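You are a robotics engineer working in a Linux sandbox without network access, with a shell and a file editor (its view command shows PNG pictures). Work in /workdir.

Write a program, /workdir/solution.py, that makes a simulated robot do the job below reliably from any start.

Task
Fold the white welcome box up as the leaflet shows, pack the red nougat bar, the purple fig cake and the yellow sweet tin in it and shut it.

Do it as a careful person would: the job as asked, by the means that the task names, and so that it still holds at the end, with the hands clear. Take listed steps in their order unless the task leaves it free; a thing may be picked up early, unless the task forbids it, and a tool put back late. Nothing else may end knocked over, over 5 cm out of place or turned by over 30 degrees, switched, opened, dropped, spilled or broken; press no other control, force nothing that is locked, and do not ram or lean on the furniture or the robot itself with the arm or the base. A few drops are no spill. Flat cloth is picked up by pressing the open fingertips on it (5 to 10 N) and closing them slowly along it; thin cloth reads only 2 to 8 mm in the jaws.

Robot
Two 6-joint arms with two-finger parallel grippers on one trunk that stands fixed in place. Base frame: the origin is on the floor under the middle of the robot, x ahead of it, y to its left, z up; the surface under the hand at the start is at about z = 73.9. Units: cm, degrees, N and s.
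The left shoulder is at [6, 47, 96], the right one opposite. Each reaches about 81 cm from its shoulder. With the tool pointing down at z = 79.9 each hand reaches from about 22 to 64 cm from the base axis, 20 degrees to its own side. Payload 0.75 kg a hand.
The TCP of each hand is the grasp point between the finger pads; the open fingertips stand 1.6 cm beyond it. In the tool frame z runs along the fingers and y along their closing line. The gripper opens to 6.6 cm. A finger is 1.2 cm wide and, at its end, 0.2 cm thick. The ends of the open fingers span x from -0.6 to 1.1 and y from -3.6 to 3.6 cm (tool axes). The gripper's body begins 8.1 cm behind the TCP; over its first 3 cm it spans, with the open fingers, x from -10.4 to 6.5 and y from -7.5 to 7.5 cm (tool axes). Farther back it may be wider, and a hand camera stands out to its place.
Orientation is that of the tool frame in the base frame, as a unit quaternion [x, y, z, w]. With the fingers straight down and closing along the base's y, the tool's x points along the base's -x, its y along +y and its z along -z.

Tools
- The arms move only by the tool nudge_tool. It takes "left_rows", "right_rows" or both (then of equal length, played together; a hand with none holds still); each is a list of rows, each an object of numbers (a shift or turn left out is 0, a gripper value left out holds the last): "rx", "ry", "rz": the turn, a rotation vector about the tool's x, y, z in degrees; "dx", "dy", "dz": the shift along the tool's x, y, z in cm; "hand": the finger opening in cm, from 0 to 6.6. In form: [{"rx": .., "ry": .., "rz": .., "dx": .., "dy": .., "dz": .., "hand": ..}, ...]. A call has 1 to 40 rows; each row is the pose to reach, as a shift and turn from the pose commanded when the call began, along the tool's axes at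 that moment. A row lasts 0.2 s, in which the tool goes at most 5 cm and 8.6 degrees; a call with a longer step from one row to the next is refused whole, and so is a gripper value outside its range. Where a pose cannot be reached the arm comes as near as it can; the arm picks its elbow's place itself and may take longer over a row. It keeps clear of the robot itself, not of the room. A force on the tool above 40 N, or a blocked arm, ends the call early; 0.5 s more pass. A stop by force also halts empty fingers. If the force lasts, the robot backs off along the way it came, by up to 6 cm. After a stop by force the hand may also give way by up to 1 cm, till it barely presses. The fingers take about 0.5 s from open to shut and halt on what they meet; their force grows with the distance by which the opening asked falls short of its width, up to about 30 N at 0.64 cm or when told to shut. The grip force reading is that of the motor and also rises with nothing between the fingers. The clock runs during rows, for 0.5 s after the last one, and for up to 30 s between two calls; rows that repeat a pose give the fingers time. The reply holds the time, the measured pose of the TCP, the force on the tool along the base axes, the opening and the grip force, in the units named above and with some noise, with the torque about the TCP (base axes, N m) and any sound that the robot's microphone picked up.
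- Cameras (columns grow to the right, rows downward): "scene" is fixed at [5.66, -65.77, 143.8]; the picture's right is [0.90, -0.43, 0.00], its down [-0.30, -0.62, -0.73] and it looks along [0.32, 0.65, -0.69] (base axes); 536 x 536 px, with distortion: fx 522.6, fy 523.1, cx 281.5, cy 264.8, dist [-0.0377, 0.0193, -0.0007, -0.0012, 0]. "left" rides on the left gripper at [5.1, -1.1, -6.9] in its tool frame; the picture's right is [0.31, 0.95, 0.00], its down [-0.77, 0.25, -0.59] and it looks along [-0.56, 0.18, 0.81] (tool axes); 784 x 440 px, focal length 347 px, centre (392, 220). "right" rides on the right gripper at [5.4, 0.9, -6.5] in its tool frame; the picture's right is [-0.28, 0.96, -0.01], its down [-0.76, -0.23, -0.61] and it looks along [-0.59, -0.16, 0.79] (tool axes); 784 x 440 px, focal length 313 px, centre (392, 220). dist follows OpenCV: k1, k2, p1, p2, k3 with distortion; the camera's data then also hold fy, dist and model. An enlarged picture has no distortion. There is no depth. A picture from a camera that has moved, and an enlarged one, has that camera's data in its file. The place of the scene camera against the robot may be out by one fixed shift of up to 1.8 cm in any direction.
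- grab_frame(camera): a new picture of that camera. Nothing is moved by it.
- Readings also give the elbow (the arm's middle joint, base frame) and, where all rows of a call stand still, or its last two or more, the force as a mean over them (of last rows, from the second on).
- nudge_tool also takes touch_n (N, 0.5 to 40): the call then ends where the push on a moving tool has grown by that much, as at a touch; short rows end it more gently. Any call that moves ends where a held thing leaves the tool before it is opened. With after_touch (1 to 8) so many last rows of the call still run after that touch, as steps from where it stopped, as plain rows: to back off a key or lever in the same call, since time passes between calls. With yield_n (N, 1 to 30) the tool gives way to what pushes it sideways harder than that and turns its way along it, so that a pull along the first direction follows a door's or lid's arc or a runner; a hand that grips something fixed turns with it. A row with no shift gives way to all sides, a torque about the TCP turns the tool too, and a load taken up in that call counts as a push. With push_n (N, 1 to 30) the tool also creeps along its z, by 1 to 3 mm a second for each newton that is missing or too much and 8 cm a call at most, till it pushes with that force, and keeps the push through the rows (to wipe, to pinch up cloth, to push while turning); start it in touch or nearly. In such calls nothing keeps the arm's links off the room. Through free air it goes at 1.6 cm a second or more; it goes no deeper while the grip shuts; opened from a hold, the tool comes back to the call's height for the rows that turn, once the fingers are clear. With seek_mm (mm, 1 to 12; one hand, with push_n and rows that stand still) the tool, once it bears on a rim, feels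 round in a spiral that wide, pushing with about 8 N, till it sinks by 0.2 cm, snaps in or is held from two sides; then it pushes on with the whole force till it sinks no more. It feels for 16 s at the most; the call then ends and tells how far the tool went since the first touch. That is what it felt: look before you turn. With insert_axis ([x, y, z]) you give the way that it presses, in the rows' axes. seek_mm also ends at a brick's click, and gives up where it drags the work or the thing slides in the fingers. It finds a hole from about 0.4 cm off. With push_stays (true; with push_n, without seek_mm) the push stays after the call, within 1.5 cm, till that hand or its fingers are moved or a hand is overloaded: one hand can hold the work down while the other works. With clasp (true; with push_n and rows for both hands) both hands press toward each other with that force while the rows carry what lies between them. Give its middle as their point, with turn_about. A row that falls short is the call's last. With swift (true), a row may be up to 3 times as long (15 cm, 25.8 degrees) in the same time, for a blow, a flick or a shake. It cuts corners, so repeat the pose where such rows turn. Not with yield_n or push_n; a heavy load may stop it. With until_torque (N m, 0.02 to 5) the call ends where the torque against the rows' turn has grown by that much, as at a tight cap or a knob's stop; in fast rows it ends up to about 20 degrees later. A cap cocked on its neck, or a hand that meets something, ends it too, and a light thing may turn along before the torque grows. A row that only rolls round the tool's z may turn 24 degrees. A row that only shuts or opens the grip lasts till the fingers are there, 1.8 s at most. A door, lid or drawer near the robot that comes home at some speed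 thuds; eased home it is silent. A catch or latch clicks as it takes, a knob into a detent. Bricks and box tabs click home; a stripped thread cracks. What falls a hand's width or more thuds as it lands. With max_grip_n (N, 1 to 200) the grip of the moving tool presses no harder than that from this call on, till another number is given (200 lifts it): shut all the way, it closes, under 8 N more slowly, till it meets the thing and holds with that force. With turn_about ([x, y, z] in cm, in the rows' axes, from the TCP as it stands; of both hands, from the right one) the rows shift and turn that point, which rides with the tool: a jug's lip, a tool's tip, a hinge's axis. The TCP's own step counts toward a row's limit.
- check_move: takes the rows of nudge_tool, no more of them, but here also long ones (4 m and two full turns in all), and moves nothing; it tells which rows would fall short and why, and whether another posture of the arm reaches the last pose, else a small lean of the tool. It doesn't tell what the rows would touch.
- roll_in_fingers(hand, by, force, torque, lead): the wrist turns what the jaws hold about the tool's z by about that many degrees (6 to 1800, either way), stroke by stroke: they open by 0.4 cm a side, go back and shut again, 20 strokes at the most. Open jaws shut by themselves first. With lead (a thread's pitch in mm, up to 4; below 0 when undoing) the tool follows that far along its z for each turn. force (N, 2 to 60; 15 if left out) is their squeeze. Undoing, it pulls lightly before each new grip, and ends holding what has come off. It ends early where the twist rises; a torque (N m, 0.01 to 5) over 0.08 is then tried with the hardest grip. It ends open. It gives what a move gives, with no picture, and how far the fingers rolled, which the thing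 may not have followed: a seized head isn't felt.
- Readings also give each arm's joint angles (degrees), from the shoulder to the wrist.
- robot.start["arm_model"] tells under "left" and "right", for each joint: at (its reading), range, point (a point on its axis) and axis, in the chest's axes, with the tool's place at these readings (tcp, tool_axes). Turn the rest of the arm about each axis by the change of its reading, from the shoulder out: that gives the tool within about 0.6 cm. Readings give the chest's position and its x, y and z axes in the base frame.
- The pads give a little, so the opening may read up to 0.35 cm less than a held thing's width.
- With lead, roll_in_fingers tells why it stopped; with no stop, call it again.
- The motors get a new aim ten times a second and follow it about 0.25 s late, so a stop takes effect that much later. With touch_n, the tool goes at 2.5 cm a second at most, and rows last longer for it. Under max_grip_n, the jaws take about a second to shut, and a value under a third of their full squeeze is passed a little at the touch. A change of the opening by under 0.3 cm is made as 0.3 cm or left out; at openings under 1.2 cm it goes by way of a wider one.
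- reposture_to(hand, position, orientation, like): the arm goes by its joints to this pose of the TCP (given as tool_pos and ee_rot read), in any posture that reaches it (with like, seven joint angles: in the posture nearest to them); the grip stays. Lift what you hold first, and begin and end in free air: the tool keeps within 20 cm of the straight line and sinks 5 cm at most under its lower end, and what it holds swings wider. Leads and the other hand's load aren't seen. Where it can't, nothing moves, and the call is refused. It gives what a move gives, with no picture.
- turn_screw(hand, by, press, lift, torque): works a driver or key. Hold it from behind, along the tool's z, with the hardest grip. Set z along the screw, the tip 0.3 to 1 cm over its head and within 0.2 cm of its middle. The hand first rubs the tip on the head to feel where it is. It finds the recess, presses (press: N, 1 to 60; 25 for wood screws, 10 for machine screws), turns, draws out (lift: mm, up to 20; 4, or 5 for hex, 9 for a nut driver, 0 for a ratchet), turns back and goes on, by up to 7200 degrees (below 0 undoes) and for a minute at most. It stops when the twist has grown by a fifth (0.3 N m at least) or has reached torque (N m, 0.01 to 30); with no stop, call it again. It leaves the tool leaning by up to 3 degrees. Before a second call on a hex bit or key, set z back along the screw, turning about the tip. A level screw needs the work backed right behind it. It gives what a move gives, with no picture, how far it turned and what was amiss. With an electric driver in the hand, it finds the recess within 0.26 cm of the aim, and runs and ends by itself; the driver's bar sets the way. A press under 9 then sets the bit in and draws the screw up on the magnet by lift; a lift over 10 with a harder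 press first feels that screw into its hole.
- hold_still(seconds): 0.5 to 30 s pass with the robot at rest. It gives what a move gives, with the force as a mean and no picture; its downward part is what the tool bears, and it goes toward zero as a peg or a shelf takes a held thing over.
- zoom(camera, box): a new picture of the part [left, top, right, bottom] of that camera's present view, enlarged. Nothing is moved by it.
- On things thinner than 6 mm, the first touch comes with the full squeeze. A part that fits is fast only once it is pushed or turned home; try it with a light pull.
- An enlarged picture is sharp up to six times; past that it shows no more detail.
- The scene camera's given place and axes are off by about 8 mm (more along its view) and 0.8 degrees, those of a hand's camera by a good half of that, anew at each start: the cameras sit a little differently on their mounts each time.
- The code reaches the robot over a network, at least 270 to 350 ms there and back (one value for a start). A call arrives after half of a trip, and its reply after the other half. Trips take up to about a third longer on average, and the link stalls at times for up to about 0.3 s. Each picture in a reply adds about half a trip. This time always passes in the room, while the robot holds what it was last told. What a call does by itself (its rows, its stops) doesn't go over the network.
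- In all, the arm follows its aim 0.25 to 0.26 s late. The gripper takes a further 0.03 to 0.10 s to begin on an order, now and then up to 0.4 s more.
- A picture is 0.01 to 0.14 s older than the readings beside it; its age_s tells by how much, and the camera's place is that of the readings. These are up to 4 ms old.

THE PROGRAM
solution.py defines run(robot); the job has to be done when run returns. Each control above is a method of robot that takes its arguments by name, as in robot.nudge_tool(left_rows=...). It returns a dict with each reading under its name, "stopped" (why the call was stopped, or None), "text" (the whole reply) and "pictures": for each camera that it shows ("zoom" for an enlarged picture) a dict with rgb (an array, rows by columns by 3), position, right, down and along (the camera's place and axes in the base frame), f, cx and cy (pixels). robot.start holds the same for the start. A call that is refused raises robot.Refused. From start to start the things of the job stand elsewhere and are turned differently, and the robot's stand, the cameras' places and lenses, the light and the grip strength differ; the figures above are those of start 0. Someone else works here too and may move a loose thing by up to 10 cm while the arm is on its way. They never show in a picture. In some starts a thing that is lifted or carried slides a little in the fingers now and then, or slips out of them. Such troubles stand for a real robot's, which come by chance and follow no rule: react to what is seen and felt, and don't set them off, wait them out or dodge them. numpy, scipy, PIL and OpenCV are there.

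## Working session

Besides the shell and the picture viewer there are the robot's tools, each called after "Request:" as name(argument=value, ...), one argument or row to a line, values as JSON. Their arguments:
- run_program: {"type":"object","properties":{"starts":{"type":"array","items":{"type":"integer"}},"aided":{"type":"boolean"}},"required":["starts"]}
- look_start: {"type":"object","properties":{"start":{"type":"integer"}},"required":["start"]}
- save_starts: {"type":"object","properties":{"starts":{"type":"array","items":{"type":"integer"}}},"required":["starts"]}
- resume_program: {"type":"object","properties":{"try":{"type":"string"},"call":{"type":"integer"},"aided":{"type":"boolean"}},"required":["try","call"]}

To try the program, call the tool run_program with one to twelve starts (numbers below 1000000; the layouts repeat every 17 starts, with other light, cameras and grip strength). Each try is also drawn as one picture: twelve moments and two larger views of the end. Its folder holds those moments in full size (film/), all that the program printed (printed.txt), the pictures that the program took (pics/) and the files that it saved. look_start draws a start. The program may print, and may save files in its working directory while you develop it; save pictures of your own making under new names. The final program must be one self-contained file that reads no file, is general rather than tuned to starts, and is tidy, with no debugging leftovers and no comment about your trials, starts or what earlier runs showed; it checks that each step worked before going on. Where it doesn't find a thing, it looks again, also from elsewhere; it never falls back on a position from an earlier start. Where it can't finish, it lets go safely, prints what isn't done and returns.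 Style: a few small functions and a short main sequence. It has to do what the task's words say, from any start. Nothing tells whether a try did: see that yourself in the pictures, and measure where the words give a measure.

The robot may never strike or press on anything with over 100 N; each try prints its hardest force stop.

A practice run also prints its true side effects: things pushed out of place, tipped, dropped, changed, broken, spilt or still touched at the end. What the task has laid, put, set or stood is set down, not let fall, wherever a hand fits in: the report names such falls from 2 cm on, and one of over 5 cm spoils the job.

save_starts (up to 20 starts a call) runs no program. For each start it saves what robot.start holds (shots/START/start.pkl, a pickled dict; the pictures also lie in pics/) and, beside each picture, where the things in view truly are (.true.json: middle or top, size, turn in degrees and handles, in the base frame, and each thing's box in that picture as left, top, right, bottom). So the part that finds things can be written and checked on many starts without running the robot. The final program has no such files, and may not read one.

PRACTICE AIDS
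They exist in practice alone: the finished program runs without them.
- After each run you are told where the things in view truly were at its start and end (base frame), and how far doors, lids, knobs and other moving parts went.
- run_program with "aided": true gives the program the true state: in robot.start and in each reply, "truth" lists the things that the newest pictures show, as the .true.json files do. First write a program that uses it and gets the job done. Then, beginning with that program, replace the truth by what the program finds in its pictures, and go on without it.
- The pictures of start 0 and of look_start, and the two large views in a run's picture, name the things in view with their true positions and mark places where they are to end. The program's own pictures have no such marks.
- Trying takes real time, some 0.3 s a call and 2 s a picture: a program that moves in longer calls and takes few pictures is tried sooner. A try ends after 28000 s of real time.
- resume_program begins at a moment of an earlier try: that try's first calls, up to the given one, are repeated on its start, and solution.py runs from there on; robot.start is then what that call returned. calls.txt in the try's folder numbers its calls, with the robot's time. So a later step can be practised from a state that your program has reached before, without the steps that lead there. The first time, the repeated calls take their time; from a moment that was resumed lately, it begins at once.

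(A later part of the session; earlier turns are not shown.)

```bash
cd /workdir && cat src/c_box.py src/d_see.py
```

```text
# ---------------------------------------------------------------- the box
# Box frame: origin in the middle of the floor's card, y toward the front wall, z up.
# A name that ends in + or - tells on which side of x = 0 the panel lies.

HALF = 0.15                                     # half the thickness of the card


def cutting_pattern():
    """For each panel of the flat blank: its parent, a point on its crease, the crease's axis, its outline."""
    def both(half):
        return half + [(-x, y) for x, y in half[::-1]]

    panels = {
        'floor': (None, None, None, both([(8.15, -8.65), (8.15, 8.65)])),
        'front': ('floor', (0, 8.65), (1, 0), both([(8.17, 8.65), (8.32, 9.2), (8.32, 13.76)])),
        'top': ('front', (0, 13.76), (1, 0), both([(7.9, 13.76), (7.86, 14.45)])),
        'inner': ('top', (0, 14.45), (1, 0), both([(7.86, 14.45), (7.55, 19.23), (6.2, 19.23), (6.03, 19.54),
                                                   (2.92, 19.54), (2.76, 19.23)])),
        'back': ('floor', (0, -8.65), (-1, 0), both([(8.2, -13.75), (8.2, -8.65)])),
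        'lid': ('back', (0, -13.75), (-1, 0), both([(7.87, -30.05), (7.87, -13.75)])),
        'flap': ('lid', (0, -30.05), (-1, 0), both([(6.13, -34.32), (7.31, -30.05)]))}
    outlines = {
        'side': [(8.15, -8.33), (13.3, -8.33), (13.3, 8.33), (8.15, 8.33)],
        'front ear': [(13.1, 8.33), (13.1, 12.3), (12.1, 14.29), (8.52, 14.29), (8.52, 8.33)],
        'back ear': [(8.53, -8.33), (8.53, -13.99), (12.12, -13.99), (13.12, -11.98), (13.12, -8.33)],
        'wing': [(7.68, -29.3), (7.91, -29.27), (12.11, -27.62), (12.11, -18.94), (11.33, -17.29),
                 (10.44, -16.01), (9.52, -15.02), (8.65, -14.43), (7.68, -14.29)]}
    for s, n in ((1, '+'), (-1, '-')):
        creases = {'side': ('floor', (s * 8.15, 0), (0, -s)), 'front ear': ('side' + n, (0, 8.33), (1, 0)),
                   'back ear': ('side' + n, (0, -8.33), (-1, 0)), 'wing': ('lid', (s * 7.68, 0), (0, -s))}
        for name, outline in outlines.items():
            panels[name + n] = (*creases[name], [(s * x, y) for x, y in outline][::s])
    return panels


PANELS = cutting_pattern()
NAMES = list(PANELS)
SLOTS = [[(x - 1.84, 7.82), (x - 1.84, 8.29), (x + 1.84, 8.29), (x + 1.84, 7.82)] for x in (-4.5, 4.5)]


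def panel_frames(folds):
    """The poses that take each panel from the flat blank to its place, given the creases' angles."""
    frames = {'floor': np.eye(4)}
    for name, (parent, point, axis, _) in list(PANELS.items())[1:]:
        R, p = rot(*folds.get(name, 0) * np.array(axis)), np.array([*point, 0.])
        frames[name] = frames[parent] @ pose(R, p - R @ p)
    return np.array([frames[name] for name in NAMES])


def within_outline(outline, points):
    A = np.array(outline)
    B, x, y = np.roll(A, -1, 0), points[:, :1], points[:, 1:2]
    slope = (B[:, 0] - A[:, 0]) / (B[:, 1] - A[:, 1] + 1e-12)
    return (((A[:, 1] > y) != (B[:, 1] > y)) & (x < A[:, 0] + slope * (y - A[:, 1]))).sum(1) % 2 == 1


def cut_edges(spacing=0.3):
    """Points on the cut edges of both faces: their panels, places, tangents and outward normals."""
    found = []
    loops = [(i, PANELS[name][3]) for i, name in enumerate(NAMES)] + [(0, slot) for slot in SLOTS]
    for panel, loop in loops:
        for a, b in zip(np.array(loop), np.roll(loop, -1, 0)):
            n, (tx, ty) = round(norm(b - a) / spacing), unit(b - a)
            points = a + np.outer((np.arange(n) + 0.5) / max(n, 1), b - a)
            if loop not in SLOTS:
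                beyond = points + 0.08 * np.array([ty, -tx])
                points = points[~np.any([within_outline(p[3], beyond) for p in PANELS.values()], 0)]
            found += [(panel, *p, z, tx, ty, 0, ty, -tx, 0) for p in points for z in (HALF, -HALF)]
    found = np.array(found)
    return found[:, 0].astype(int), found[:, 1:4], found[:, 4:7], found[:, 7:]


EDGE_PANEL, EDGE_POINT, EDGE_TANGENT, EDGE_NORMAL = cut_edges()


def edge_points(frames, which=slice(None), offset=0):
    F = frames[EDGE_PANEL[which]]
    return np.einsum('nij,nj->ni', F[:, :3, :3], EDGE_POINT[which] + offset) + F[:, :3, 3]


def edges_in_sight(frames, eye):
    """Indices of the edge points that face the eye and that no other panel hides."""
    points = edge_points(frames)
    facing = np.sum(frames[EDGE_PANEL, :3, 2] * (eye - points), 1) * np.sign(EDGE_POINT[:, 2])
    seen = facing > 0.1 * norm(eye - points, axis=1)
    for i, name in enumerate(NAMES):
        p, e = apply(inv(frames[i]), points), apply(inv(frames[i]), eye)
        for z in (HALF, -HALF):
            t = (z - p[:, 2]) / (e[2] - p[:, 2] + 1e-9)
            k = np.flatnonzero(seen & (t > 0.002) & (t < 1) & (EDGE_PANEL != i))
            seen[k[within_outline(PANELS[name][3], p[k] + t[k, None] * (e - p[k]))]] = False
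    return np.flatnonzero(seen)


class Box:
    """Where the box is believed to be and how far its creases are folded."""

    def __init__(self, T):
        self.T, self.folds = T, dict.fromkeys(NAMES[1:], 0.)

    def level(self, z):
        return self.T[2, 3] + z

    def panel(self, name, folds={}):
        return self.T @ panel_frames({**self.folds, **folds})[NAMES.index(name)]

    def crease(self, name, along=0.):
        """A frame on a panel's crease, x pointing along the panel as it lay flat."""
        parent, point, (x, y), _ = PANELS[name]
        return self.panel(parent) @ pose(rot(z=atan2(x, -y)), [*(point + along * np.abs([x, y])), 0])


# ---------------------------------------------------------------- seeing

def camera_pose(picture):
    U, _, V = np.linalg.svd(np.c_[picture['right'], picture['down'], picture['along']])
    return pose(U @ V, picture['position'])


def sample(image, pixels):
    return cv2.remap(image, np.float32(pixels - 0.5), None, cv2.INTER_LINEAR, borderMode=cv2.BORDER_REPLICATE)


class View:
    """A picture with the pose of its camera."""

    def __init__(self, picture, T):
        self.T, self.f, self.centre = T, picture['f'], np.array([picture['cx'], picture['cy']])
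        self.rgb = cv2.GaussianBlur(np.float32(picture['rgb']), (0, 0), 0.7)
        self.size = np.array(self.rgb.shape[1::-1])
        r, g, b = np.moveaxis(np.log(self.rgb + 25), 2, 0)
        self.green = g - (r + b) / 2
        self.white = (r + b) / 2 - np.clip(self.green, -0.15, 0.3)
        black = np.uint8((self.rgb.max(2) < 60) & (self.green < 0.09))
        self.robot = cv2.dilate(cv2.morphologyEx(black, cv2.MORPH_OPEN, np.ones((15, 15))), np.ones((7, 7))) > 0

    def project(self, points, T=None):
        d = apply(inv(self.T if T is None else T), points)
        return self.centre + self.f * d[..., :2] / np.maximum(d[..., 2:], 1e-3)

    def on_plane(self, pixels, z):
        rays = np.c_[(pixels - self.centre) / self.f, np.ones(len(pixels))] @ self.T[:3, :3].T
        return self.T[:3, 3] + rays * ((z - self.T[2, 3]) / np.minimum(rays[:, 2:], -0.05))

    def shows(self, pixels):
        """Whether pixels lie in the picture and off the robot's own black parts."""
        inside = (abs(pixels - self.size / 2) < self.size / 2 - 3).all(-1)
        u, v = np.moveaxis(np.where(inside[..., None], pixels, 0).astype(int), -1, 0)
        return inside & ~self.robot[v, u]

    def edge_pixels(self, frames, which, T=None):
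        """Where edge points lie in the picture, and their outward normals there."""
        at, along, out = (self.project(edge_points(frames, which, 0.05 * d), T)
                          for d in (0, EDGE_TANGENT[which], EDGE_NORMAL[which]))
        normal = (along - at)[:, ::-1] * [1, -1]
        normal /= norm(normal, axis=1)[:, None] + 1e-9
        return at, normal * np.sign(np.sum(normal * (out - at), 1))[:, None]

    def find_edges(self, pixels, normals, reach):
        """How far along each normal the white ends, and how clearly."""
        s = np.arange(-1.5 * reach - 1.5, 1.5 * reach + 1.6, 0.5)
        profile = sample(self.white, pixels[:, None] + normals[:, None] * s[:, None])
        drop, s = (profile[:, :-4] - profile[:, 4:]) / 2, s[3:-3]
        before, here, after = drop[:, :-2], drop[:, 1:-1], drop[:, 2:]
        peak = (here > before) & (here >= after)
        best = np.arange(len(pixels)), (np.minimum(here, 0.12) * peak * np.exp(-0.5 * (s / reach) ** 2)).argmax(1)
        fine = np.clip((before - after)[best] / ((before - 2 * here + after)[best] - 1e-9), -1, 1) / 4
        return s[best[1]] + fine, np.clip((here[best] - 0.025) / 0.04, 0, 1) * peak[best]

    def edge_maps(self, blur):
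        """For 16 directions, how near each pixel is to an edge where the white ends in that direction."""
        smooth = cv2.GaussianBlur(self.white, (0, 0), 0.8)
        gx, gy = cv2.Sobel(smooth, -1, 1, 0) / 8, cv2.Sobel(smooth, -1, 0, 1) / 8
        slope = np.hypot(gx, gy) + 1e-6
        strength = np.clip((slope - 0.015) / 0.04, 0, 1) * ~self.robot
        maps = [np.float32(strength * (gx * cos(a) + gy * sin(a) < -0.9 * slope)) for a in np.arange(16) * 22.5]
        return np.array([cv2.GaussianBlur(cv2.dilate(m, np.ones((2 * blur - 1,) * 2)), (0, 0), blur) for m in maps])

    def edge_match(self, maps, pixels, normals):
        shown = self.shows(pixels)
        u, v = np.moveaxis(np.where(shown[..., None], pixels, 0).astype(int), -1, 0)
        return maps[np.round(atan2(normals[..., 1], normals[..., 0]) / 22.5).astype(int) % 16, v, u] * shown, shown


def fit_edges(views, model, x, spread, reaches=(12, 9, 7, 5, 4, 3, 2, 1.5, 1.5)):
    """Fit model(x) = (panel frames, camera poses) to the cut edges in the views, x being 0 +- spread beforehand.

    Returns x, its information matrix, and for each panel how many of its points fit and how many were in sight."""
    prior = np.diag(1 / np.asarray(spread, float) ** 2)
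    for reach in reaches:
        frames, cameras = model(x)
        nudged = [model(x + 0.01 * d) for d in np.eye(len(x))]
        J, miss, clear, panel = [np.zeros((0, len(x)))], [[]], [[]], [[]]
        for i, view in enumerate(views):
            which = edges_in_sight(frames, cameras[i][:3, 3])
            which = which[view.shows(view.project(edge_points(frames, which), cameras[i]))]
            if len(which):
                at, normal = view.edge_pixels(frames, which, cameras[i])
                J.append(np.transpose([np.sum((view.project(edge_points(F, which), C[i]) - at) * normal, 1) / 0.01
                                       for F, C in nudged]))
                found = view.find_edges(at, normal, reach)
                miss, clear, panel = miss + [found[0]], clear + [found[1]], panel + [EDGE_PANEL[which]]
        J, miss, clear, panel = map(np.concatenate, (J, miss, clear, panel))
        step = np.zeros(len(x))
        for _ in range(5):
            weight = clear / (1 + ((miss - J @ step) * 2.5 / reach) ** 2) ** 2 / (reach / 2) ** 2
            information = J.T @ (J * weight[:, None])
            step = np.linalg.solve(information + prior, J.T @ (weight * miss) - prior @ x)
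        x = x + step
    fits = (clear > 0.5) & (abs(miss - J @ step) < 1.3)
    return x, information, *(np.bincount(panel.astype(int), w, len(NAMES)) for w in (fits, np.ones(len(fits))))


def find_blank(view, z):
    """Rough pose of the flat blank: its shape is matched to what is white, with green table around it."""
    grid = np.stack([*np.mgrid[-30:110:0.5, -85:75:0.5], np.full((280, 320), z)], -1)
    pixels = view.project(grid)
    known = view.shows(pixels) & (grid[..., 0] > 17) & (norm(grid[..., :2] - view.T[:2, 3], axis=2) < 60)
    lit = known & (sample(view.rgb.max(2), pixels) > 80)
    green = np.uint8(np.clip(500 * sample(view.green, pixels) + 100, 0, 255))
    split = cv2.threshold(green[lit], 0, 255, cv2.THRESH_OTSU)[0]
    card = np.float32(lit * np.where(green > split, -1, 1))
    best = (-np.inf,)
    for turn in range(-180, 180, 3):
        shape = np.zeros((161, 161), np.float32)
        for panel in PANELS.values():
            corners = (np.array(panel[3]) @ rot(z=turn)[:2, :2].T)[:, ::-1] * 2 + 80
            cv2.fillPoly(shape, [np.int32(np.round(corners * 8))], 1, shift=3)
        shape = 3 * shape - 2 * cv2.dilate(shape, np.ones((11, 11)))
        _, score, _, (j, i) = cv2.minMaxLoc(cv2.matchTemplate(card, shape, cv2.TM_CCORR))
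        best = max(best, (score, turn, i + 80, j + 80))
    return pose(rot(z=best[1]), grid[best[2:]])


def camera_over_blank(view, box, search):
    """The camera's pose in the flat blank's frame, its information matrix and the share of edge that fits."""
    flat, guess = panel_frames({}), inv(box) @ view.T
    which = edges_in_sight(flat, guess[:3, 3])[::2]
    at, normals = view.edge_pixels(flat, which, guess)
    near = (abs(at - view.size / 2) < view.size / 2 + 40).all(1)
    turns = np.mgrid[-1:1:17j, -1:1:17j, -1:1:7j].reshape(3, -1).T * search
    rays = apply(inv(guess), EDGE_POINT[which[near]]) @ Rotation.from_rotvec(np.radians(turns)).as_matrix()
    score = view.edge_match(view.edge_maps(3), view.centre + view.f * rays[..., :2] / rays[..., 2:], normals[near])[0]
    x, information, fit, seen = fit_edges([view], lambda x: (flat, [guess @ twist(x)]),
                                          np.r_[turns[score.sum(1).argmax()], 0, 0, 0], [8, 8, 8, 4, 4, 4])
    return guess @ twist(x), information, fit.sum() / max(seen.sum(), 200)


def fingertip_pixel(view, arm, side):
    """Where the corner of a fingertip that is nearest to the camera shows, against a light ground."""
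    corner = arm.tip + [0.55, side * (arm.width / 2 + 0.05), 0]
    at, across = view.project([corner, corner + [0, 1, 0]], arm.mount)
    low = np.maximum(at.astype(int) - 70, 0)
    patch = view.rgb[low[1]:low[1] + 140, low[0]:low[0] + 140].mean(2)
    dark = np.uint8(patch < np.mean(np.percentile(patch, [3, 80])))
    _, labels, stats, _ = cv2.connectedComponentsWithStats(cv2.morphologyEx(dark, cv2.MORPH_OPEN, np.ones((9, 9))))
    body = cv2.dilate(np.uint8(labels == 1 + stats[1:, 4].argmax()), np.ones((13, 13)))
    pixels = np.argwhere(body & dark)[:, ::-1] + low + 0.5
    outward = unit(across - at)[::-1] * [1, -1]
    height = pixels @ outward
    return pixels[height > height.max() - 1.5].mean(0) + 0.7 * outward


def calibrate_tip(rig, arm):
    """Find the fingertips in the hand's own camera, open and shut."""
    seen = []
    for grip, sides in ((0, [0]), (OPEN, [-1, 1])):
        rig.move(rest=4, **{arm.name: Key(arm.tip_pose(arm.goal), grip)})
        view = View(rig.picture(arm.name), arm.camera())
        seen += [([0.55, s * (arm.width / 2 + 0.05), 0], fingertip_pixel(view, arm, s)) for s in sides]
    corners, pixels = map(np.array, zip(*seen))
    fit = least_squares(lambda tip: (view.project(corners + tip, arm.mount) - pixels).ravel(), TIP)
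    log('tip', arm.name, fit.x - TIP, fit.fun)  # DEV
    if abs(fit.fun).max() < 2 and norm(fit.x - TIP) < 2.5:
        arm.tip = fit.x
        return True
    return False


class Survey:
    """Calibrates the arms on the flat blank and finds where that lies, from the views taken so far."""
    SPREAD = np.array([0.7, 0.6, 0.6, 2, 2, 3, 0.5, 0.5, 0.5, 0.4, 0.4, 1, 0.9, 0.9, 0.9])

    def __init__(self, rig):
        self.rig, self.z, self.places, self.views = rig, 74.1, [], []

    @property
    def box(self):
        x, y, turn = self.places[-1]
        return pose(rot(z=turn), [x, y, self.z])

    def moved_to(self, box):
        self.places.append(np.array([*box[:2, 3], atan2(box[1, 0], box[0, 0])]))

    def look(self, hand, anywhere=False):
        arm = self.rig.arms[hand]
        view = View(self.rig.picture(hand), arm.camera())
        guess = find_blank(view, self.z) if anywhere else self.box
        camera, information, share = camera_over_blank(view, guess, 6)
        log('look', hand, round(share, 2), rotvec(inv(guess @ camera) @ view.T), (guess @ camera - view.T)[:3, 3])  # DEV
        if share < 0.55:
            return False
        if not self.places:
            self.moved_to(guess)
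        noise = 2 * inv(information + 1e-3 * np.eye(6)) + np.diag([0.12] * 3 + [0.05] * 3) ** 2
        self.views.append((arm, arm.q, len(self.places) - 1, camera, np.linalg.cholesky(inv(noise)).T))
        self.solve()
        return True

    def solve(self):
        def misfit(x):
            errors, places = dict(zip(HANDS, x[:30].reshape(2, 15))), x[31:].reshape(-1, 3)
            out = [x[:30] / np.tile(self.SPREAD, 2), [(x[30] - 74.1) / 1.0], (places - self.places).ravel() / 20]
            for arm, q, place, camera, weight in self.views:
                box = pose(rot(z=places[place, 2]), [*places[place, :2], x[30]])
                D = inv(box @ camera) @ arm.true_tool(q, errors[arm.name]) @ arm.mount
                r = weight @ np.r_[rotvec(D), D[:3, 3]]
                out.append(r / (1 + r @ r / 30) ** 0.25)
            return np.concatenate(out)

        arms = self.rig.arms
        x = least_squares(misfit, np.r_[arms['left'].errors, arms['right'].errors, self.z, np.ravel(self.places)],
                          method='lm', ftol=1e-4).x
        arms['left'].errors, arms['right'].errors, self.z = x[:15], x[15:30], x[30]
        self.places = list(x[31:].reshape(-1, 3))
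```

```bash
cd /workdir && cat src/f_fold.py
```

```text
# ---------------------------------------------------------------- folding

def finger_at(R, point, grip):
    """Pose of the hand whose finger on the -x side has its tip at a point."""
    return pose(R, point + np.sign(R[0, 1]) * R[:, 1] * grip / 2)


def pin(rig, box, hand, at, lean=0., force=15, grip=OPEN, facing=1):
    """Hold the box down with the fingertips, the hand leaning toward its shoulder."""
    side = 1 if hand == 'left' else -1
    T = box.T @ pose(aim([0, -side * lean, -1], [0, side * facing, 0]), [*at, HALF + 0.5 * lean])
    rig.travel(hand, [shifted(T, UP), T], grip, box.level(9))
    rig.move(speed=0.4, **{hand: [Key(T, push=-share * force * UP) for share in (0, 0.3, 1)]})


def withdraw(rig, box, hand):
    """Take a hand up and back to where its camera overlooks the box."""
    side = 1 if hand == 'left' else -1
    rig.travel(hand, [pose(aim(-UP, [0, side, 0]), [33, box.T[1, 3] + 20 * side, box.level(17)])], OPEN, box.level(8))


def drag(rig, box, hand, at, goal):
    """Slide the box over the table under two fingertips."""
    arm = rig.arms[hand]
    pin(rig, box, hand, at, force=14)
    start, end = arm.target, goal @ inv(box.T) @ arm.target
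    rig.move(speed=1, **{hand: Key(end, push=5 * unit((end - start)[:3, 3]) - 14 * UP)})
    rig.move(**{hand: [Key(arm.tip_pose()), shifted(arm.tip_pose(), UP)]})
    box.T = goal


def pinch(C, R, tilt, back, width, grip, force, z=HALF):
    """Key frame of a hand with one fingertip behind a crease and the other toward the panel's edge."""
    return Key(C @ finger_at(rot(y=-tilt) @ R, [-back, 0, z + 0.5 * abs(R[2, 0]) + 0.15 * sin(tilt)], width), grip, -force * UP)


def prise(rig, box, name, along, length, facing, press, lean=0., top=52, held=None):
    """Bend a low panel up: one finger presses behind the crease, the other takes the edge, and the hand rolls."""
    C, R = box.crease(name, along), aim([0, lean, -1], [0, facing, 0])
    reach = length * cos(22 if held else box.folds[name])
    back = min(OPEN - reach - 0.5, 0.9)

    def key(tilt, grip, force, z=HALF):
        return pinch(C, R, tilt, back + 0.8 * bool(held), grip or back + reach - 0.3 * (tilt / 50) ** 2, grip, force, z)

    def st(tag):  # DEV
        if DRY: return  # DEV
        rig.picture('right'); log(name, tag, rig.arms['right'].width, rig.reply['right_grip_force'], {k: round(v) for k, v in truth(1).items() if k in (name, 'back', 'lid')})  # DEV

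    if held:
        ready = pinch(C, R, -20, 5.7 - length, OPEN, OPEN, 0, 2.6)
        rig.travel('right', [ready.T] + [key(tilt, 0, 0).T for tilt in (0, top / 2, top)], OPEN, box.level(8))
        rig.move(speed=1, left=held(11))
        rig.move(speed=0.4, rest=2, right=key(-20, length + 0.8, 0, 2.1))
        st('up')  # DEV
        rig.move(speed=0.3, right=[key(-1.5, back + reach, force) for force in (2, 5, press)], left=[held(a) for a in (7, 3, 0)])
        st('down')  # DEV
    else:
        wide = min(back + reach + 0.7, OPEN)
        rig.travel('right', [key(tilt, wide, 0, 1).T for tilt in (0, top / 2, top)], wide, box.level(8))
        rig.move(speed=0.3, right=[key(-1.5, wide, force) for force in (0, 5, press)])
    rig.move(rest=0, options={'max_grip_n': press / 2},
             right=[key(tilt, 0, press) for tilt in [-1.5] * 7 + [*np.linspace(0, top, 9)[1:]]])
    st('roll')  # DEV
    eased = rig.arms['right'].grip = rig.arms['right'].width + 0.35
    rig.move(speed=1, options={'max_grip_n': 200},
             right=[Key(key(top, 0, 0, z).T, eased) for z in (HALF, 0.6, 1)] + [key(top - 15, OPEN, 0, 1.3), key(0, OPEN, 0, 2)])
    st('off')  # DEV


def overfold(rig, box, name, along, length, facing, top, roll=45):
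    """Fold a raised panel far past upright: one fingertip holds the card down behind it while the hand rolls and shuts."""
    C, R, low = box.crease(name, along), aim(-UP, [0, facing, 0]), box.folds[name]
    back = min(OPEN - length * cos(low) - 0.6, 4.1 if roll > 40 else 5.7)

    def key(a, force, z=HALF):
        if a < 90 + roll:
            tilt = np.interp(a, [low, max(low + 15, 85), 90 + roll], [0, min(7 * back, 0.7 * roll), roll])
            width = length * sin(90 + tilt - a) + back * cos(tilt)
        else:
            x, y = back + back * sin(roll) * cos(a), back * sin(roll) * sin(a)
            tilt, width = atan2(y, x), np.hypot(x, y)
        return pinch(C, R, tilt, back, min(width, OPEN), min(width, OPEN) - sin(a) * force / 100, force, z)

    rig.travel('right', [key(a, 0, 1).T for a in (0, 100, 135)], OPEN, box.level(8))
    rig.move(speed=0.3, right=[key(0, force) for force in (0, 5, 15)])
    rig.move(speed=0.5, rest=3, right=[key(a, 10 + a / 15) for a in np.linspace(low, top, 12)])
    rig.picture('right'); log('over', name, top, truth(1).get(name), rig.arms['right'].width, DRY or rig.reply['right_contact_force'])  # DEV
    rig.move(speed=0.5, right=[key(a, a / 15) for a in np.linspace(top, top / 2, 9)] + [key(0, 0, 1)])


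def take_front(rig, box):
    """Grip the front wall with the left hand; returns its key frame for the tray tipped forward by an angle."""
    grip = pose(aim([0.25, 0, -1], [-1, 0, 0]), [0, -0.5, 1.9])

    def held(tip):
        return Key(box.T @ pose(rot(x=-tip), [0, 8.8, -HALF]) @ grip, 0, -4 * UP)

    rig.travel('left', [held(0).T, held(15).T], 4, box.level(9))
    rig.move(rest=4, left=Key(held(0).T, 0))
    return held


def raise_side(rig, box, sign):
    side, ear = (name + ('+' if sign > 0 else '-') for name in ('side', 'back ear'))
    prise(rig, box, ear, sign * 10.9, 5.66, sign, 14, 0.25 * sign)
    sense(rig, box, {ear: 23})
    prise(rig, box, side, -9.8, 5, -sign, 16)
    sense(rig, box, {side: 17})
    prise(rig, box, side, -6, 5.15, -sign, 16)
    sense(rig, box, {side: 38})


def tuck_ear(rig, box, hand, name):
    """Take an ear round its crease with one finger, the other behind the side, and nip the two together."""
    side = PANELS[name][0]
    box.folds[side] = 86
    C = box.crease(name, np.sign(PANELS[side][1][0]) * 11.4)

    def key(a, away=0):
        middle, down = rot(y=-a / 2) @ UP, [-0.27, -np.sign(C[2, 1]), 0]
        reach = 3.2 * sin(a / 2) - 1.2 - 0.15 * cos(a / 2) - away
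        return Key(C @ pose(aim(down, -middle), reach * middle), 6.4 * cos(a / 2) + 0.2)

    rig.travel(hand, [key(-15, 1).T] + [key(a).T for a in (0, 60, 120, 180)], OPEN, box.level(9))
    rig.move(speed=1, rest=3, **{hand: [key(a) for a in np.linspace(-15, 164, 12)]})
    rig.move(speed=1.5, **{hand: [key(a) for a in np.linspace(164, 60, 6)] + [shifted(key(60, 0.5).T, 4 * UP)]})


def reach_under_front(rig, box):
    """One hand lifts the box by a side, so that a finger of the other gets under the front wall and raises it."""
    hold = box.T @ pose(aim([0, 0.25, -1], [0, -1, 0]), [-8.4, -1, 2])
    C, R = box.crease('front', -4), rot(y=45) @ aim(-UP, [0, 1, 0])

    def under(a, radius=8.8):
        return C @ pose(R, rot(y=-a) @ [radius, 0, 0])

    rig.travel('left', [under(2.5, 13), under(3), under(95)], 0, box.level(9))
    rig.travel('right', [hold], 4, box.level(9))
    rig.move(speed=1, right=[Key(hold, 0)] * 4 + [shifted(hold, 4.5 * UP)])
    truth(); zoom(C[:3, 3], 20)  # DEV
    rig.move(speed=1, left=[under(3, 9.7), under(15, 9), under(25)], right=[shifted(hold, 4.5 * UP)] * 2 + [hold])
    truth(); zoom(C[:3, 3], 20)  # DEV
    rig.move(left=[under(a) for a in range(35, 81, 15)])
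    truth(); zoom(C[:3, 3], 20)  # DEV
    rig.move(left=[under(a) for a in (65, 45, 25)] + [under(25, 13)])
    rig.move(right=[Key(hold, 4)] * 3)


def take_side(rig, box, hand, sign, along, lean=0.3, z=2.):
    """Grip a side from above, which also sets it upright."""
    own = 1 if hand == 'left' else -1
    T = box.T @ pose(aim([0, -lean * own, -1], [0, -own, 0]), [sign * 8.15, along, z])
    wide = shifted(T, 0.7 * sign * box.T[:3, 0])
    rig.travel(hand, [wide], 4, box.level(9))
    rig.move(speed=0.3, rest=3, **{hand: Key(T, 0)})
    return T


def leave_side(rig, box, hand, sign):
    T = shifted(rig.arms[hand].tip_pose(), 0.7 * sign * box.T[:3, 0])
    rig.move(speed=0.4, **{hand: [Key(T, 4), Key(shifted(T, 5 * UP), speed=2)]})


def roll_front(rig, box):
    """One finger takes the inner wall over the ears and down, while the other backs the front wall."""
    def key(front, over, tilt, grip=None, along=17.6, force=0):
        panel = inv(box.T) @ box.panel('inner', {'front': front, 'top': over / 2, 'inner': over / 2})
        tip = apply(panel, [1, along, -0.2])
        width = max((9 - tip[1]) / cos(tilt), 0)
        R = aim([0, -sin(tilt), -cos(tilt)], [-1, 0, 0])
        return Key(box.T @ pose(R, tip + width / 2 * np.array([0, cos(tilt), -sin(tilt)])), grip or width,
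                   force * (box.T @ panel)[:3, 2])

    def st():  # DEV
        truth(); show(rig, box.T, ['left'])  # DEV

    low = box.folds['front'] - 15
    up = [key(a, 0, 35) for a in np.linspace(low, 90, 5)] + [key(90, a, 35, force=3) for a in range(15, 106, 10)]
    down = [key(90, a, min(35, 0.6 * (176 - a)), force=(176 - a) / 25) for a in range(116, 177, 10)]
    take_side(rig, box, 'right', -1, -2)
    rig.travel('left', [key(low - 5, 0, 35, along=21).T] + [k.T for k in (up + down)[::4]], 0, box.level(12))
    rig.move(speed=1, left=up)
    st()  # DEV
    rig.move(speed=1, left=down)
    st()  # DEV
    checkpoint('rolled', (rig, None, box))  # DEV
    T = down[-1].T
    for grip, force in ((0.6, 8), (0.6, 14), (0.6, 20), (0.3, 20)):
        rig.move(rest=8, left=Key(shifted(T, -0.3 * UP), grip, -force * UP))
        st(); log(rig.reply['left_grip_force'])  # DEV
    rig.move(rest=2, left=[Key(T, 0.6), Key(T, 2.5)])
    st()  # DEV
    leave_side(rig, box, 'right', -1)




def behind_lid(box, a, beyond=0.):
    """Key frame of the right hand with its fingertips on the outside of the lid, which has been turned by an angle."""
    back, along = min(0.72 * a, 90), np.interp(a, [70, 125], [13, 10.5]) + beyond
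    point = apply(box.panel('lid', {'back': back, 'lid': a - back}), [0, -13.75 - along, -0.5])
    return Key(pose(box.T[:3, :3] @ aim([0, np.interp(a, [50, 100], [1, 1.6]), -1], UP), point), OPEN)


def over_flap(box, lid, flap, down=0., inward=0.):
    """Key frame of the left hand with one fingertip on the lid and the other on its flap."""
    folds = {'back': 90, 'lid': lid, 'flap': flap}
    a, b = apply(box.panel('lid', folds), [0, -26.7, -HALF]), apply(box.panel('flap', folds), [0, -33.25, -HALF])
    x, y = box.T[:3, 0], box.T[:3, 1]
    return Key(pose(aim(np.cross(b - a, x), -x), (a + b) / 2), norm(b - a) - inward / 15, -down * UP - inward * y)
```

```bash
cd /workdir && for f in my/dev.py my/dry.py my/env.py my/build.py my/go.sh my/res.sh my/lay.py my/mont.py; do echo "#### $f"; cat $f; done
```

```text
#### my/dev.py
# ---- development harness
import pickle, base64, time, zlib, traceback
np.set_printoptions(precision=2,suppress=True,linewidth=220)
TRUE_NAMES={'front wall':'front','wall top':'top','inner wall':'inner','back wall':'back','lid':'lid','lid flap':'flap','left side':'side+','right side':'side-','left front ear':'front ear+','right front ear':'front ear-','left back ear':'back ear+','right back ear':'back ear-','left lid wing':'wing+','right lid wing':'wing-'}
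def log(*a):
    with open('log.txt','a') as f: print(*a,file=f)
class Spy:
    def __init__(s,robot,n=0): s._r=robot; s.n=n; s.start=robot.start; s.Refused=robot.Refused; s.truth=robot.start.get('truth'); s.scene=robot.start.get('pictures',{}).get('scene'); s.t=0
    def __getattr__(s,k):
        def f(**kw):
            r=getattr(s._r,k)(**kw); s.n+=1; s.truth=r.get('truth',s.truth); s.t=r.get('time',s.t)
            for l in r['text'].split('\n'):
                if any(w in l for w in ('sound','heard','click','thud','stopped')): log('   !!',s.n,l[:200])
            return r
        return f
def truth(quiet=False):
    if not SPY.truth: return {}
    t={x['name'][18:]:x for x in SPY.truth if x['name'].startswith('white')}; b=t.get('',{})
    f={TRUE_NAMES[n]:x['now'] for n,x in t.items() if n in TRUE_NAMES}
    if not quiet: log('   TRUTH #%d %.0fs'%(SPY.n,SPY.t),b.get('centre'),wrap(b.get('yaw',180)-180),b.get('tilt'),' '.join('%s=%.0f'%(n.replace(' ear','E'),f[n]) for n in NAMES if abs(f.get(n,0))>0.9))
    return f
def show(rig,B=np.eye(4),hands=HANDS):
    for h in hands:
        a=rig.arms[h]; T=inv(B)@a.tip_pose(); log('  ',h[0],'tip',T[:3,3],'err',(T-inv(B)@a.tip_pose(a.goal))[:3,3],'F',rig.reply[h+'_contact_force'],'w',a.width,'q',np.round(a.q).astype(int))
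def zoom(p,half=16):
    c=SPY.scene; d=np.asarray(p)-c['position']; z=d@c['along']
    u=c['cx']+c['f']*(d@c['right'])/z; v=c['cy']+c['f']*(d@c['down'])/z; k=c['f']*half/z
    return SPY.zoom(camera='scene',box=[int(max(0,u-k)),int(max(0,v-k)),int(min(536,u+k)),int(min(536,v+k))])
class _P(pickle.Pickler):
    def persistent_id(s,o):
        if o is SPY: return 'SPY'
        if isinstance(o,type) and globals().get(o.__name__) is o and o.__module__==Rig.__module__: return o.__name__
class _U(pickle.Unpickler):
    def persistent_load(s,k): return globals()[k]
def checkpoint(name,state):
    with open(f'ck_{name}.pkl','wb') as f: _P(f).dump((SPY.n,{k:v for k,v in SPY.scene.items() if k!='rgb'},state))
    log('CHECKPOINT',name,'call',SPY.n,'time',SPY.t)
def restore():
    import io
    SPY.n,SPY.scene,state=_U(io.BytesIO(zlib.decompress(base64.b64decode(CK)))).load(); return state
def run(robot):
    global SPY
    SPY=Spy(robot)
    try: main(SPY)
    except Exception: log(traceback.format_exc()[-900:])
    truth()
def finger(R,p,side=0,grip=OPEN,x=0):
    return pose(R,np.asarray(p,float)-R@[x,side*grip/2,0])
def hzoom(rig,h,p,k=70):
    a=rig.arms[h]; d=apply(inv(a.camera()),p); f={'left':347,'right':313}[h]
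    u=np.clip(392+f*d[0]/d[2],k*1.7,784-k*1.7); v=np.clip(220+f*d[1]/d[2],k,440-k)
    return SPY.zoom(camera=h,box=[int(u-k*1.7),int(v-k),int(u+k*1.7),int(v+k)])
_read=Rig.read
def _logged(s,reply):
    _read(s,reply)
    with open('servo.txt','a') as f:
        for h,a in s.arms.items(): print(*np.round([h=='left',*solve_joints(shifted(a.command,-a.shoulder)),*a.q,*a.goal,*a.push,*reply[h+'_contact_force'],*reply[h+'_torque']],3),file=f)
Rig.read=_logged
def truebox(sv):
    b=[x for x in SPY.truth if x['name']=='white welcome box'][0]
    return pose(rot(z=b['yaw']-180),[*b['centre'][:2],sv.z])
GAUGE=[np.zeros(3)]
def true_pose(z):
    t={x['name'][18:]:x for x in SPY.truth if x['name'].startswith('white')}; f=truth(1)
    A=[[0,0]] if '' in t else []; Bp=[t['']['centre'][:2]] if '' in t else []
    for n,p in (('left side',(8.15,0)),('right side',(-8.15,0)),('front wall',(0,8.65)),('back wall',(0,-8.65))):
        if n in t: A.append(p); Bp.append(t[n]['pivot'][:2])
    if 'lid flap' in t and abs(f.get('back',9))<3 and abs(f.get('lid',9))<3: A.append((0,-30.05)); Bp.append(t['lid flap']['pivot'][:2])
    A=np.array(A)@[1,1j]; Bp=np.array(Bp)@[1,1j]; r=np.sum((Bp-Bp.mean())*np.conj(A-A.mean())); r/=abs(r); c=Bp.mean()-r*A.mean()
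    return pose(rot(z=np.degrees(np.angle(r))),[c.real,c.imag,z])
def true_sense(rig,box,expect={}):
    box.folds.update(expect)
    if DRY: return
    pics={}; things={}; prior=(box.T.copy(),dict(box.folds))
    for h in HANDS: pics[h]=(rig.picture(h),rig.arms[h].camera()); things.update({x['name']:x for x in SPY.truth})
    zoom(apply(box.T,[0,-5,3]),28); things.update({x['name']:x for x in SPY.truth}); SPY.truth=list(things.values())
    box.folds.update(truth()); box.T=shifted(true_pose(box.T[2,3]),GAUGE[0])
    pickle.dump((pics,prior,(box.T,dict(box.folds))),open('sense_%03d.pkl'%SPY.n,'wb'))
DRY=False
if 'sense' not in globals(): sense=true_sense

def st(rig,box,keys=('back','lid','flap','wing+','wing-'),pics=HANDS):
    if DRY: return
    things={}
    for h in pics: rig.picture(h); things.update({x['name']:x for x in SPY.truth})
    zoom(apply(box.T,[0,-6,6]),22); things.update({x['name']:x for x in SPY.truth}); SPY.truth=list(things.values())
    t=truth(1); b=things.get('white welcome box',{}); a=rig.arms['right']
    log(SPY.n,' '.join(f'{k}={t.get(k)}' for k in keys),b.get('centre'),b.get('yaw'),b.get('tilt'),'r',apply(inv(box.T),a.tip_pose()[:3,3]),'lw',rig.arms['left'].width)
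#### my/dry.py
"""dry.py EXP.py CK.pkl : kinematic dry run with clearances"""
import sys
exec(open('/workdir/my/env.py').read())
DRY=True
def boxes(w):
    B=[((-2.4,1.4),(-7.5,7.5),(8.9,11.3)),((-11,-2),(-3.2,3.2),(10.5,15)),((3.3,6.5),(-2.3,2.3),(7.4,11.5)),((-3,3.5),(-3.7,3.7),(11,24))]
    for s in np.arange(0,9,1.):
        for k in (-1,1): B.append(((-min(.55+.42*(s+.5),3.2),.55+.19*min(s+.5,5)),tuple(sorted((k*w/2,k*(w/2+min(.15+.445*(s+.5),2.7))))),(s,s+1)))
    B=np.array(B,float); B[:,2]=-B[:,2,::-1]; return B
def pts(B): return np.concatenate([np.stack(np.meshgrid(*[np.linspace(a,b,2+int((b-a)/1.5)) for a,b in bb]),-1).reshape(-1,3) for bb in B])
def sdf(B,P):
    d=np.maximum(B[None,:,:,0]-P[:,None],P[:,None]-B[None,:,:,1]); return (norm(np.maximum(d,0),axis=2)+np.minimum(d.max(2),0)).min(1)
G=np.mgrid[-14:14:.5,-35:20:.5].reshape(2,-1).T+.01
PP={n:np.r_[np.c_[G[within_outline(PANELS[n][3],G)],np.zeros(within_outline(PANELS[n][3],G).sum())],EDGE_POINT[EDGE_PANEL==NAMES.index(n)]] for n in NAMES}
def links(a,q):
    p=chain(q)[1]+a.shoulder; return np.r_[np.linspace(p[1],p[2],10),np.linspace(p[2],p[3],12)]
Q={h:[] for h in HANDS}; BOX=[None]; TOT=[0]
_aim=Arm.aim_at
def aim_at(s,q,push,trim=0): Q[s.name].append(q); return _aim(s,q,push,trim)
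Arm.aim_at=aim_at
def send(rig,rows,options={}):
    import inspect
    fr=[f for f in inspect.stack()[2:] if f.function not in('<module>','main')]
    box=next((f.frame.f_locals['box'] for f in inspect.stack() if isinstance(f.frame.f_locals.get('box'),Box)),None)
    n=len(next(iter(rows.values()))); TOT[0]+=n*.2+.9
    m=dict(hands=99,table=99,plat=99,leaf=99,body=99,fing=99); who={}
    for i in range(n):
        S={}
        for h,a in rig.arms.items():
            q=Q[h][i] if h in rows else a.goal; w=rows[h][i][1] if h in rows else a.grip
            T=a.tip_pose(q); B=boxes(max(w,0)); S[h]=(T,B,apply(T,pts(B)),links(a,q))
        (T1,B1,P1,L1),(T2,B2,P2,L2)=S.values()
        m['hands']=min(m['hands'],sdf(B1,apply(inv(T1),P2)).min(),sdf(B1,apply(inv(T1),L2)).min()-3.3,sdf(B2,apply(inv(T2),L1)).min()-3.3,norm(L1[:,None]-L2,axis=2).min()-6.6)
        for h in rows:
            T,B,P,L=S[h]; z0=box.T[2,3] if box else 74
            m['table']=min(m['table'],apply(T,pts(B[:4]))[:,2].min()-z0,L[:,2].min()-3.3-z0)
            m['plat']=min(m['plat'],np.maximum(P[:,0]-16.8,P[:,2]-87).min(),np.maximum(L[12:,0]-16,L[12:,2]-84).min()-3.3)
            A=np.r_[P,L+[3.3,0,0]]; m['leaf']=min(m['leaf'],np.max([50+(A[:,2]-z0)*.36-A[:,0],A[:,2]-z0-27,A[:,1]-12],0).min())
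            if box:
                F=panel_frames(box.folds)
                for j,nm in enumerate(NAMES):
                    X=apply(inv(T)@box.T@F[j],PP[nm])
                    for k,bb in (('body',B[:4]),('fing',B[4:])):
                        d=sdf(bb,X).min()
                        if k=='body': d=min(d,norm(apply(inv(T),L)[:,None]-X[::5],axis=2).min()-3.3)
                        if d<m[k]: m[k]=d; who[k]=nm
    o=' '.join(f"{k}={v:.1f}{who.get(k,'')}" for k,v in m.items() if v<(3 if k!='fing' else .6 if fr and fr[0].function=='travel' else -99))
    for h in rows:
        a=rig.arms[h]; q=np.array(Q[h]); r=min(a.room(x) for x in q); pm=abs(q[:,4]).min()
        if r<8: o+=f' {h} room={r:.0f} {np.round(min(q,key=a.room))}'
        if pm<15: o+=f' {h} pitch={pm:.0f}'
        if '-q' in sys.argv: print(h,np.round(q[::3]).astype(int).tolist())
        a.q=a.goal; a.grip=rows[h][-1][1]; a.width=max(a.grip,.2); Q[h].clear()
    if o or '-v' in sys.argv: print('>'.join(f.function for f in fr[::-1]),''.join(h[0] for h in rows),n,o,[np.round(rig.arms[h].q).astype(int).tolist() for h in rows] if '-v' in sys.argv else '')
Rig.send=send; Rig.picture=lambda s,c:None
truth=lambda *a:{}; zoom=hzoom=show=lambda *a,**k:None; sense=true_sense
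checkpoint=lambda n,s:print('--',n,'%.0fs'%TOT[0])
restore=lambda:loadck(sys.argv[2])
exec(open(sys.argv[1]).read())
try: main(None)
except Failed as e: print(traceback.format_exc()[-700:])
print('time',TOT)
#### my/env.py
import glob as _g
exec(compile(''.join(open(f).read() for f in sorted(_g.glob('/workdir/src/*.py')))+open('/workdir/my/dev.py').read(),'/workdir/solution.py','exec'))
log=print
import json
from PIL import Image
def loadpic(f):
    c=json.load(open(f[:-4]+'.json')); c={k:(np.array(v) if isinstance(v,list) else v) for k,v in c.items()}; c['rgb']=np.array(Image.open(f).convert('RGB')); return c
class _S: pass
SPY=_S()
def loadck(f): return _U(open(f,'rb')).load()[2]
#### my/build.py
"""build.py EXP.py [CHECKPOINT.pkl]: development build.  build.py final: the tidy program."""
import sys,glob,base64,zlib
src=''.join(open(f).read() for f in sorted(glob.glob('/workdir/src/*.py')))
if sys.argv[1]=='final':
    src=''.join(l for l in src.splitlines(True) if not l.rstrip().endswith('# DEV')).rstrip()+'\n'
else:
    src=src.replace('def run(robot)','def real_run(robot)')+open('/workdir/my/dev.py').read()+open(sys.argv[1]).read()
    if len(sys.argv)>2: src+='\nCK=%r\n'%base64.b64encode(zlib.compress(open(sys.argv[2],'rb').read()))
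compile(src,'solution.py','exec')
open('/workdir/solution.py','w').write(src)
#### my/go.sh
#!/bin/bash
cd /workdir; python3 my/dry.py $1 $2 | awk '!s[$0]++' | head -${3:-12}; python3 my/build.py $1 $2
#### my/res.sh
#!/bin/bash
# res.sh [cols] [width]: log and montage of the last run
cd /workdir; d=$(my/last.sh); cut -c1-220 $d/log.txt
python3 - "$d" ${1:-4} ${2:-460} <<'PY'
import sys,glob
from PIL import Image, ImageDraw
d,cols,w=sys.argv[1],int(sys.argv[2]),int(sys.argv[3]); h=int(w*440/784)
fs=[f for f in sorted(glob.glob(d+'/pics/*.png')) if '/000_' not in f][-int(__import__("os").environ.get("N",16)):]
ims=[]
for f in fs:
    i=Image.open(f).convert('RGB')
    if i.size[0]<1.4*i.size[1]: k=int(i.size[0]*440/784); t=(i.size[1]-k)//2; i=i.crop((0,t,i.size[0],t+k))
    i=i.resize((w,h),Image.LANCZOS); ImageDraw.Draw(i).text((3,3),f.split('/')[-1],fill=(255,0,0)); ims.append(i)
if ims:
    W=Image.new('RGB',(w*min(cols,len(ims)),h*((len(ims)+cols-1)//cols)))
    for j,i in enumerate(ims): W.paste(i,(w*(j%cols),h*(j//cols)))
    W.save('my/m.png')
PY
#### my/lay.py
import json,glob,sys,os
for s in sorted(map(int,os.listdir('/workdir/shots')),key=lambda s:(s%17,s)):
    t={}
    for f in glob.glob(f'/workdir/shots/{s}/pics/*.true.json'):
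        for x in json.load(open(f))['things']: t[x['name']]=x
    o=f'{s:2d} '
    for n,x in sorted(t.items(),key=lambda k:k[0][::-1]):
        if not n.startswith('white welcome box '): o+=f"{n.split()[-1]}({x['centre'][0]:.0f},{x['centre'][1]:.0f},{x['yaw']:.0f}) "
        if 'dish' in n or 'leaf' in n: sz=globals().setdefault('S',{}).setdefault(n,set()).add(tuple(x['size']))
    if s>=17: print(o)
print(S)
#### my/mont.py
import sys
from PIL import Image, ImageDraw
out=sys.argv[1]; cols=int(sys.argv[2]); w=int(sys.argv[3]); fs=sys.argv[4:]
ims=[Image.open(f).convert('RGB') for f in fs]
ims=[i.resize((w,int(i.size[1]*w/i.size[0])),Image.LANCZOS) for i in ims]
h=max(i.size[1] for i in ims)
rows=(len(ims)+cols-1)//cols
W=Image.new('RGB',(w*cols,h*rows))
for j,i in enumerate(ims):
    d=ImageDraw.Draw(i); d.text((3,3),fs[j].split('/')[-1],fill=(255,0,0))
    W.paste(i,(w*(j%cols),h*(j//cols)))
W.save(out)
```

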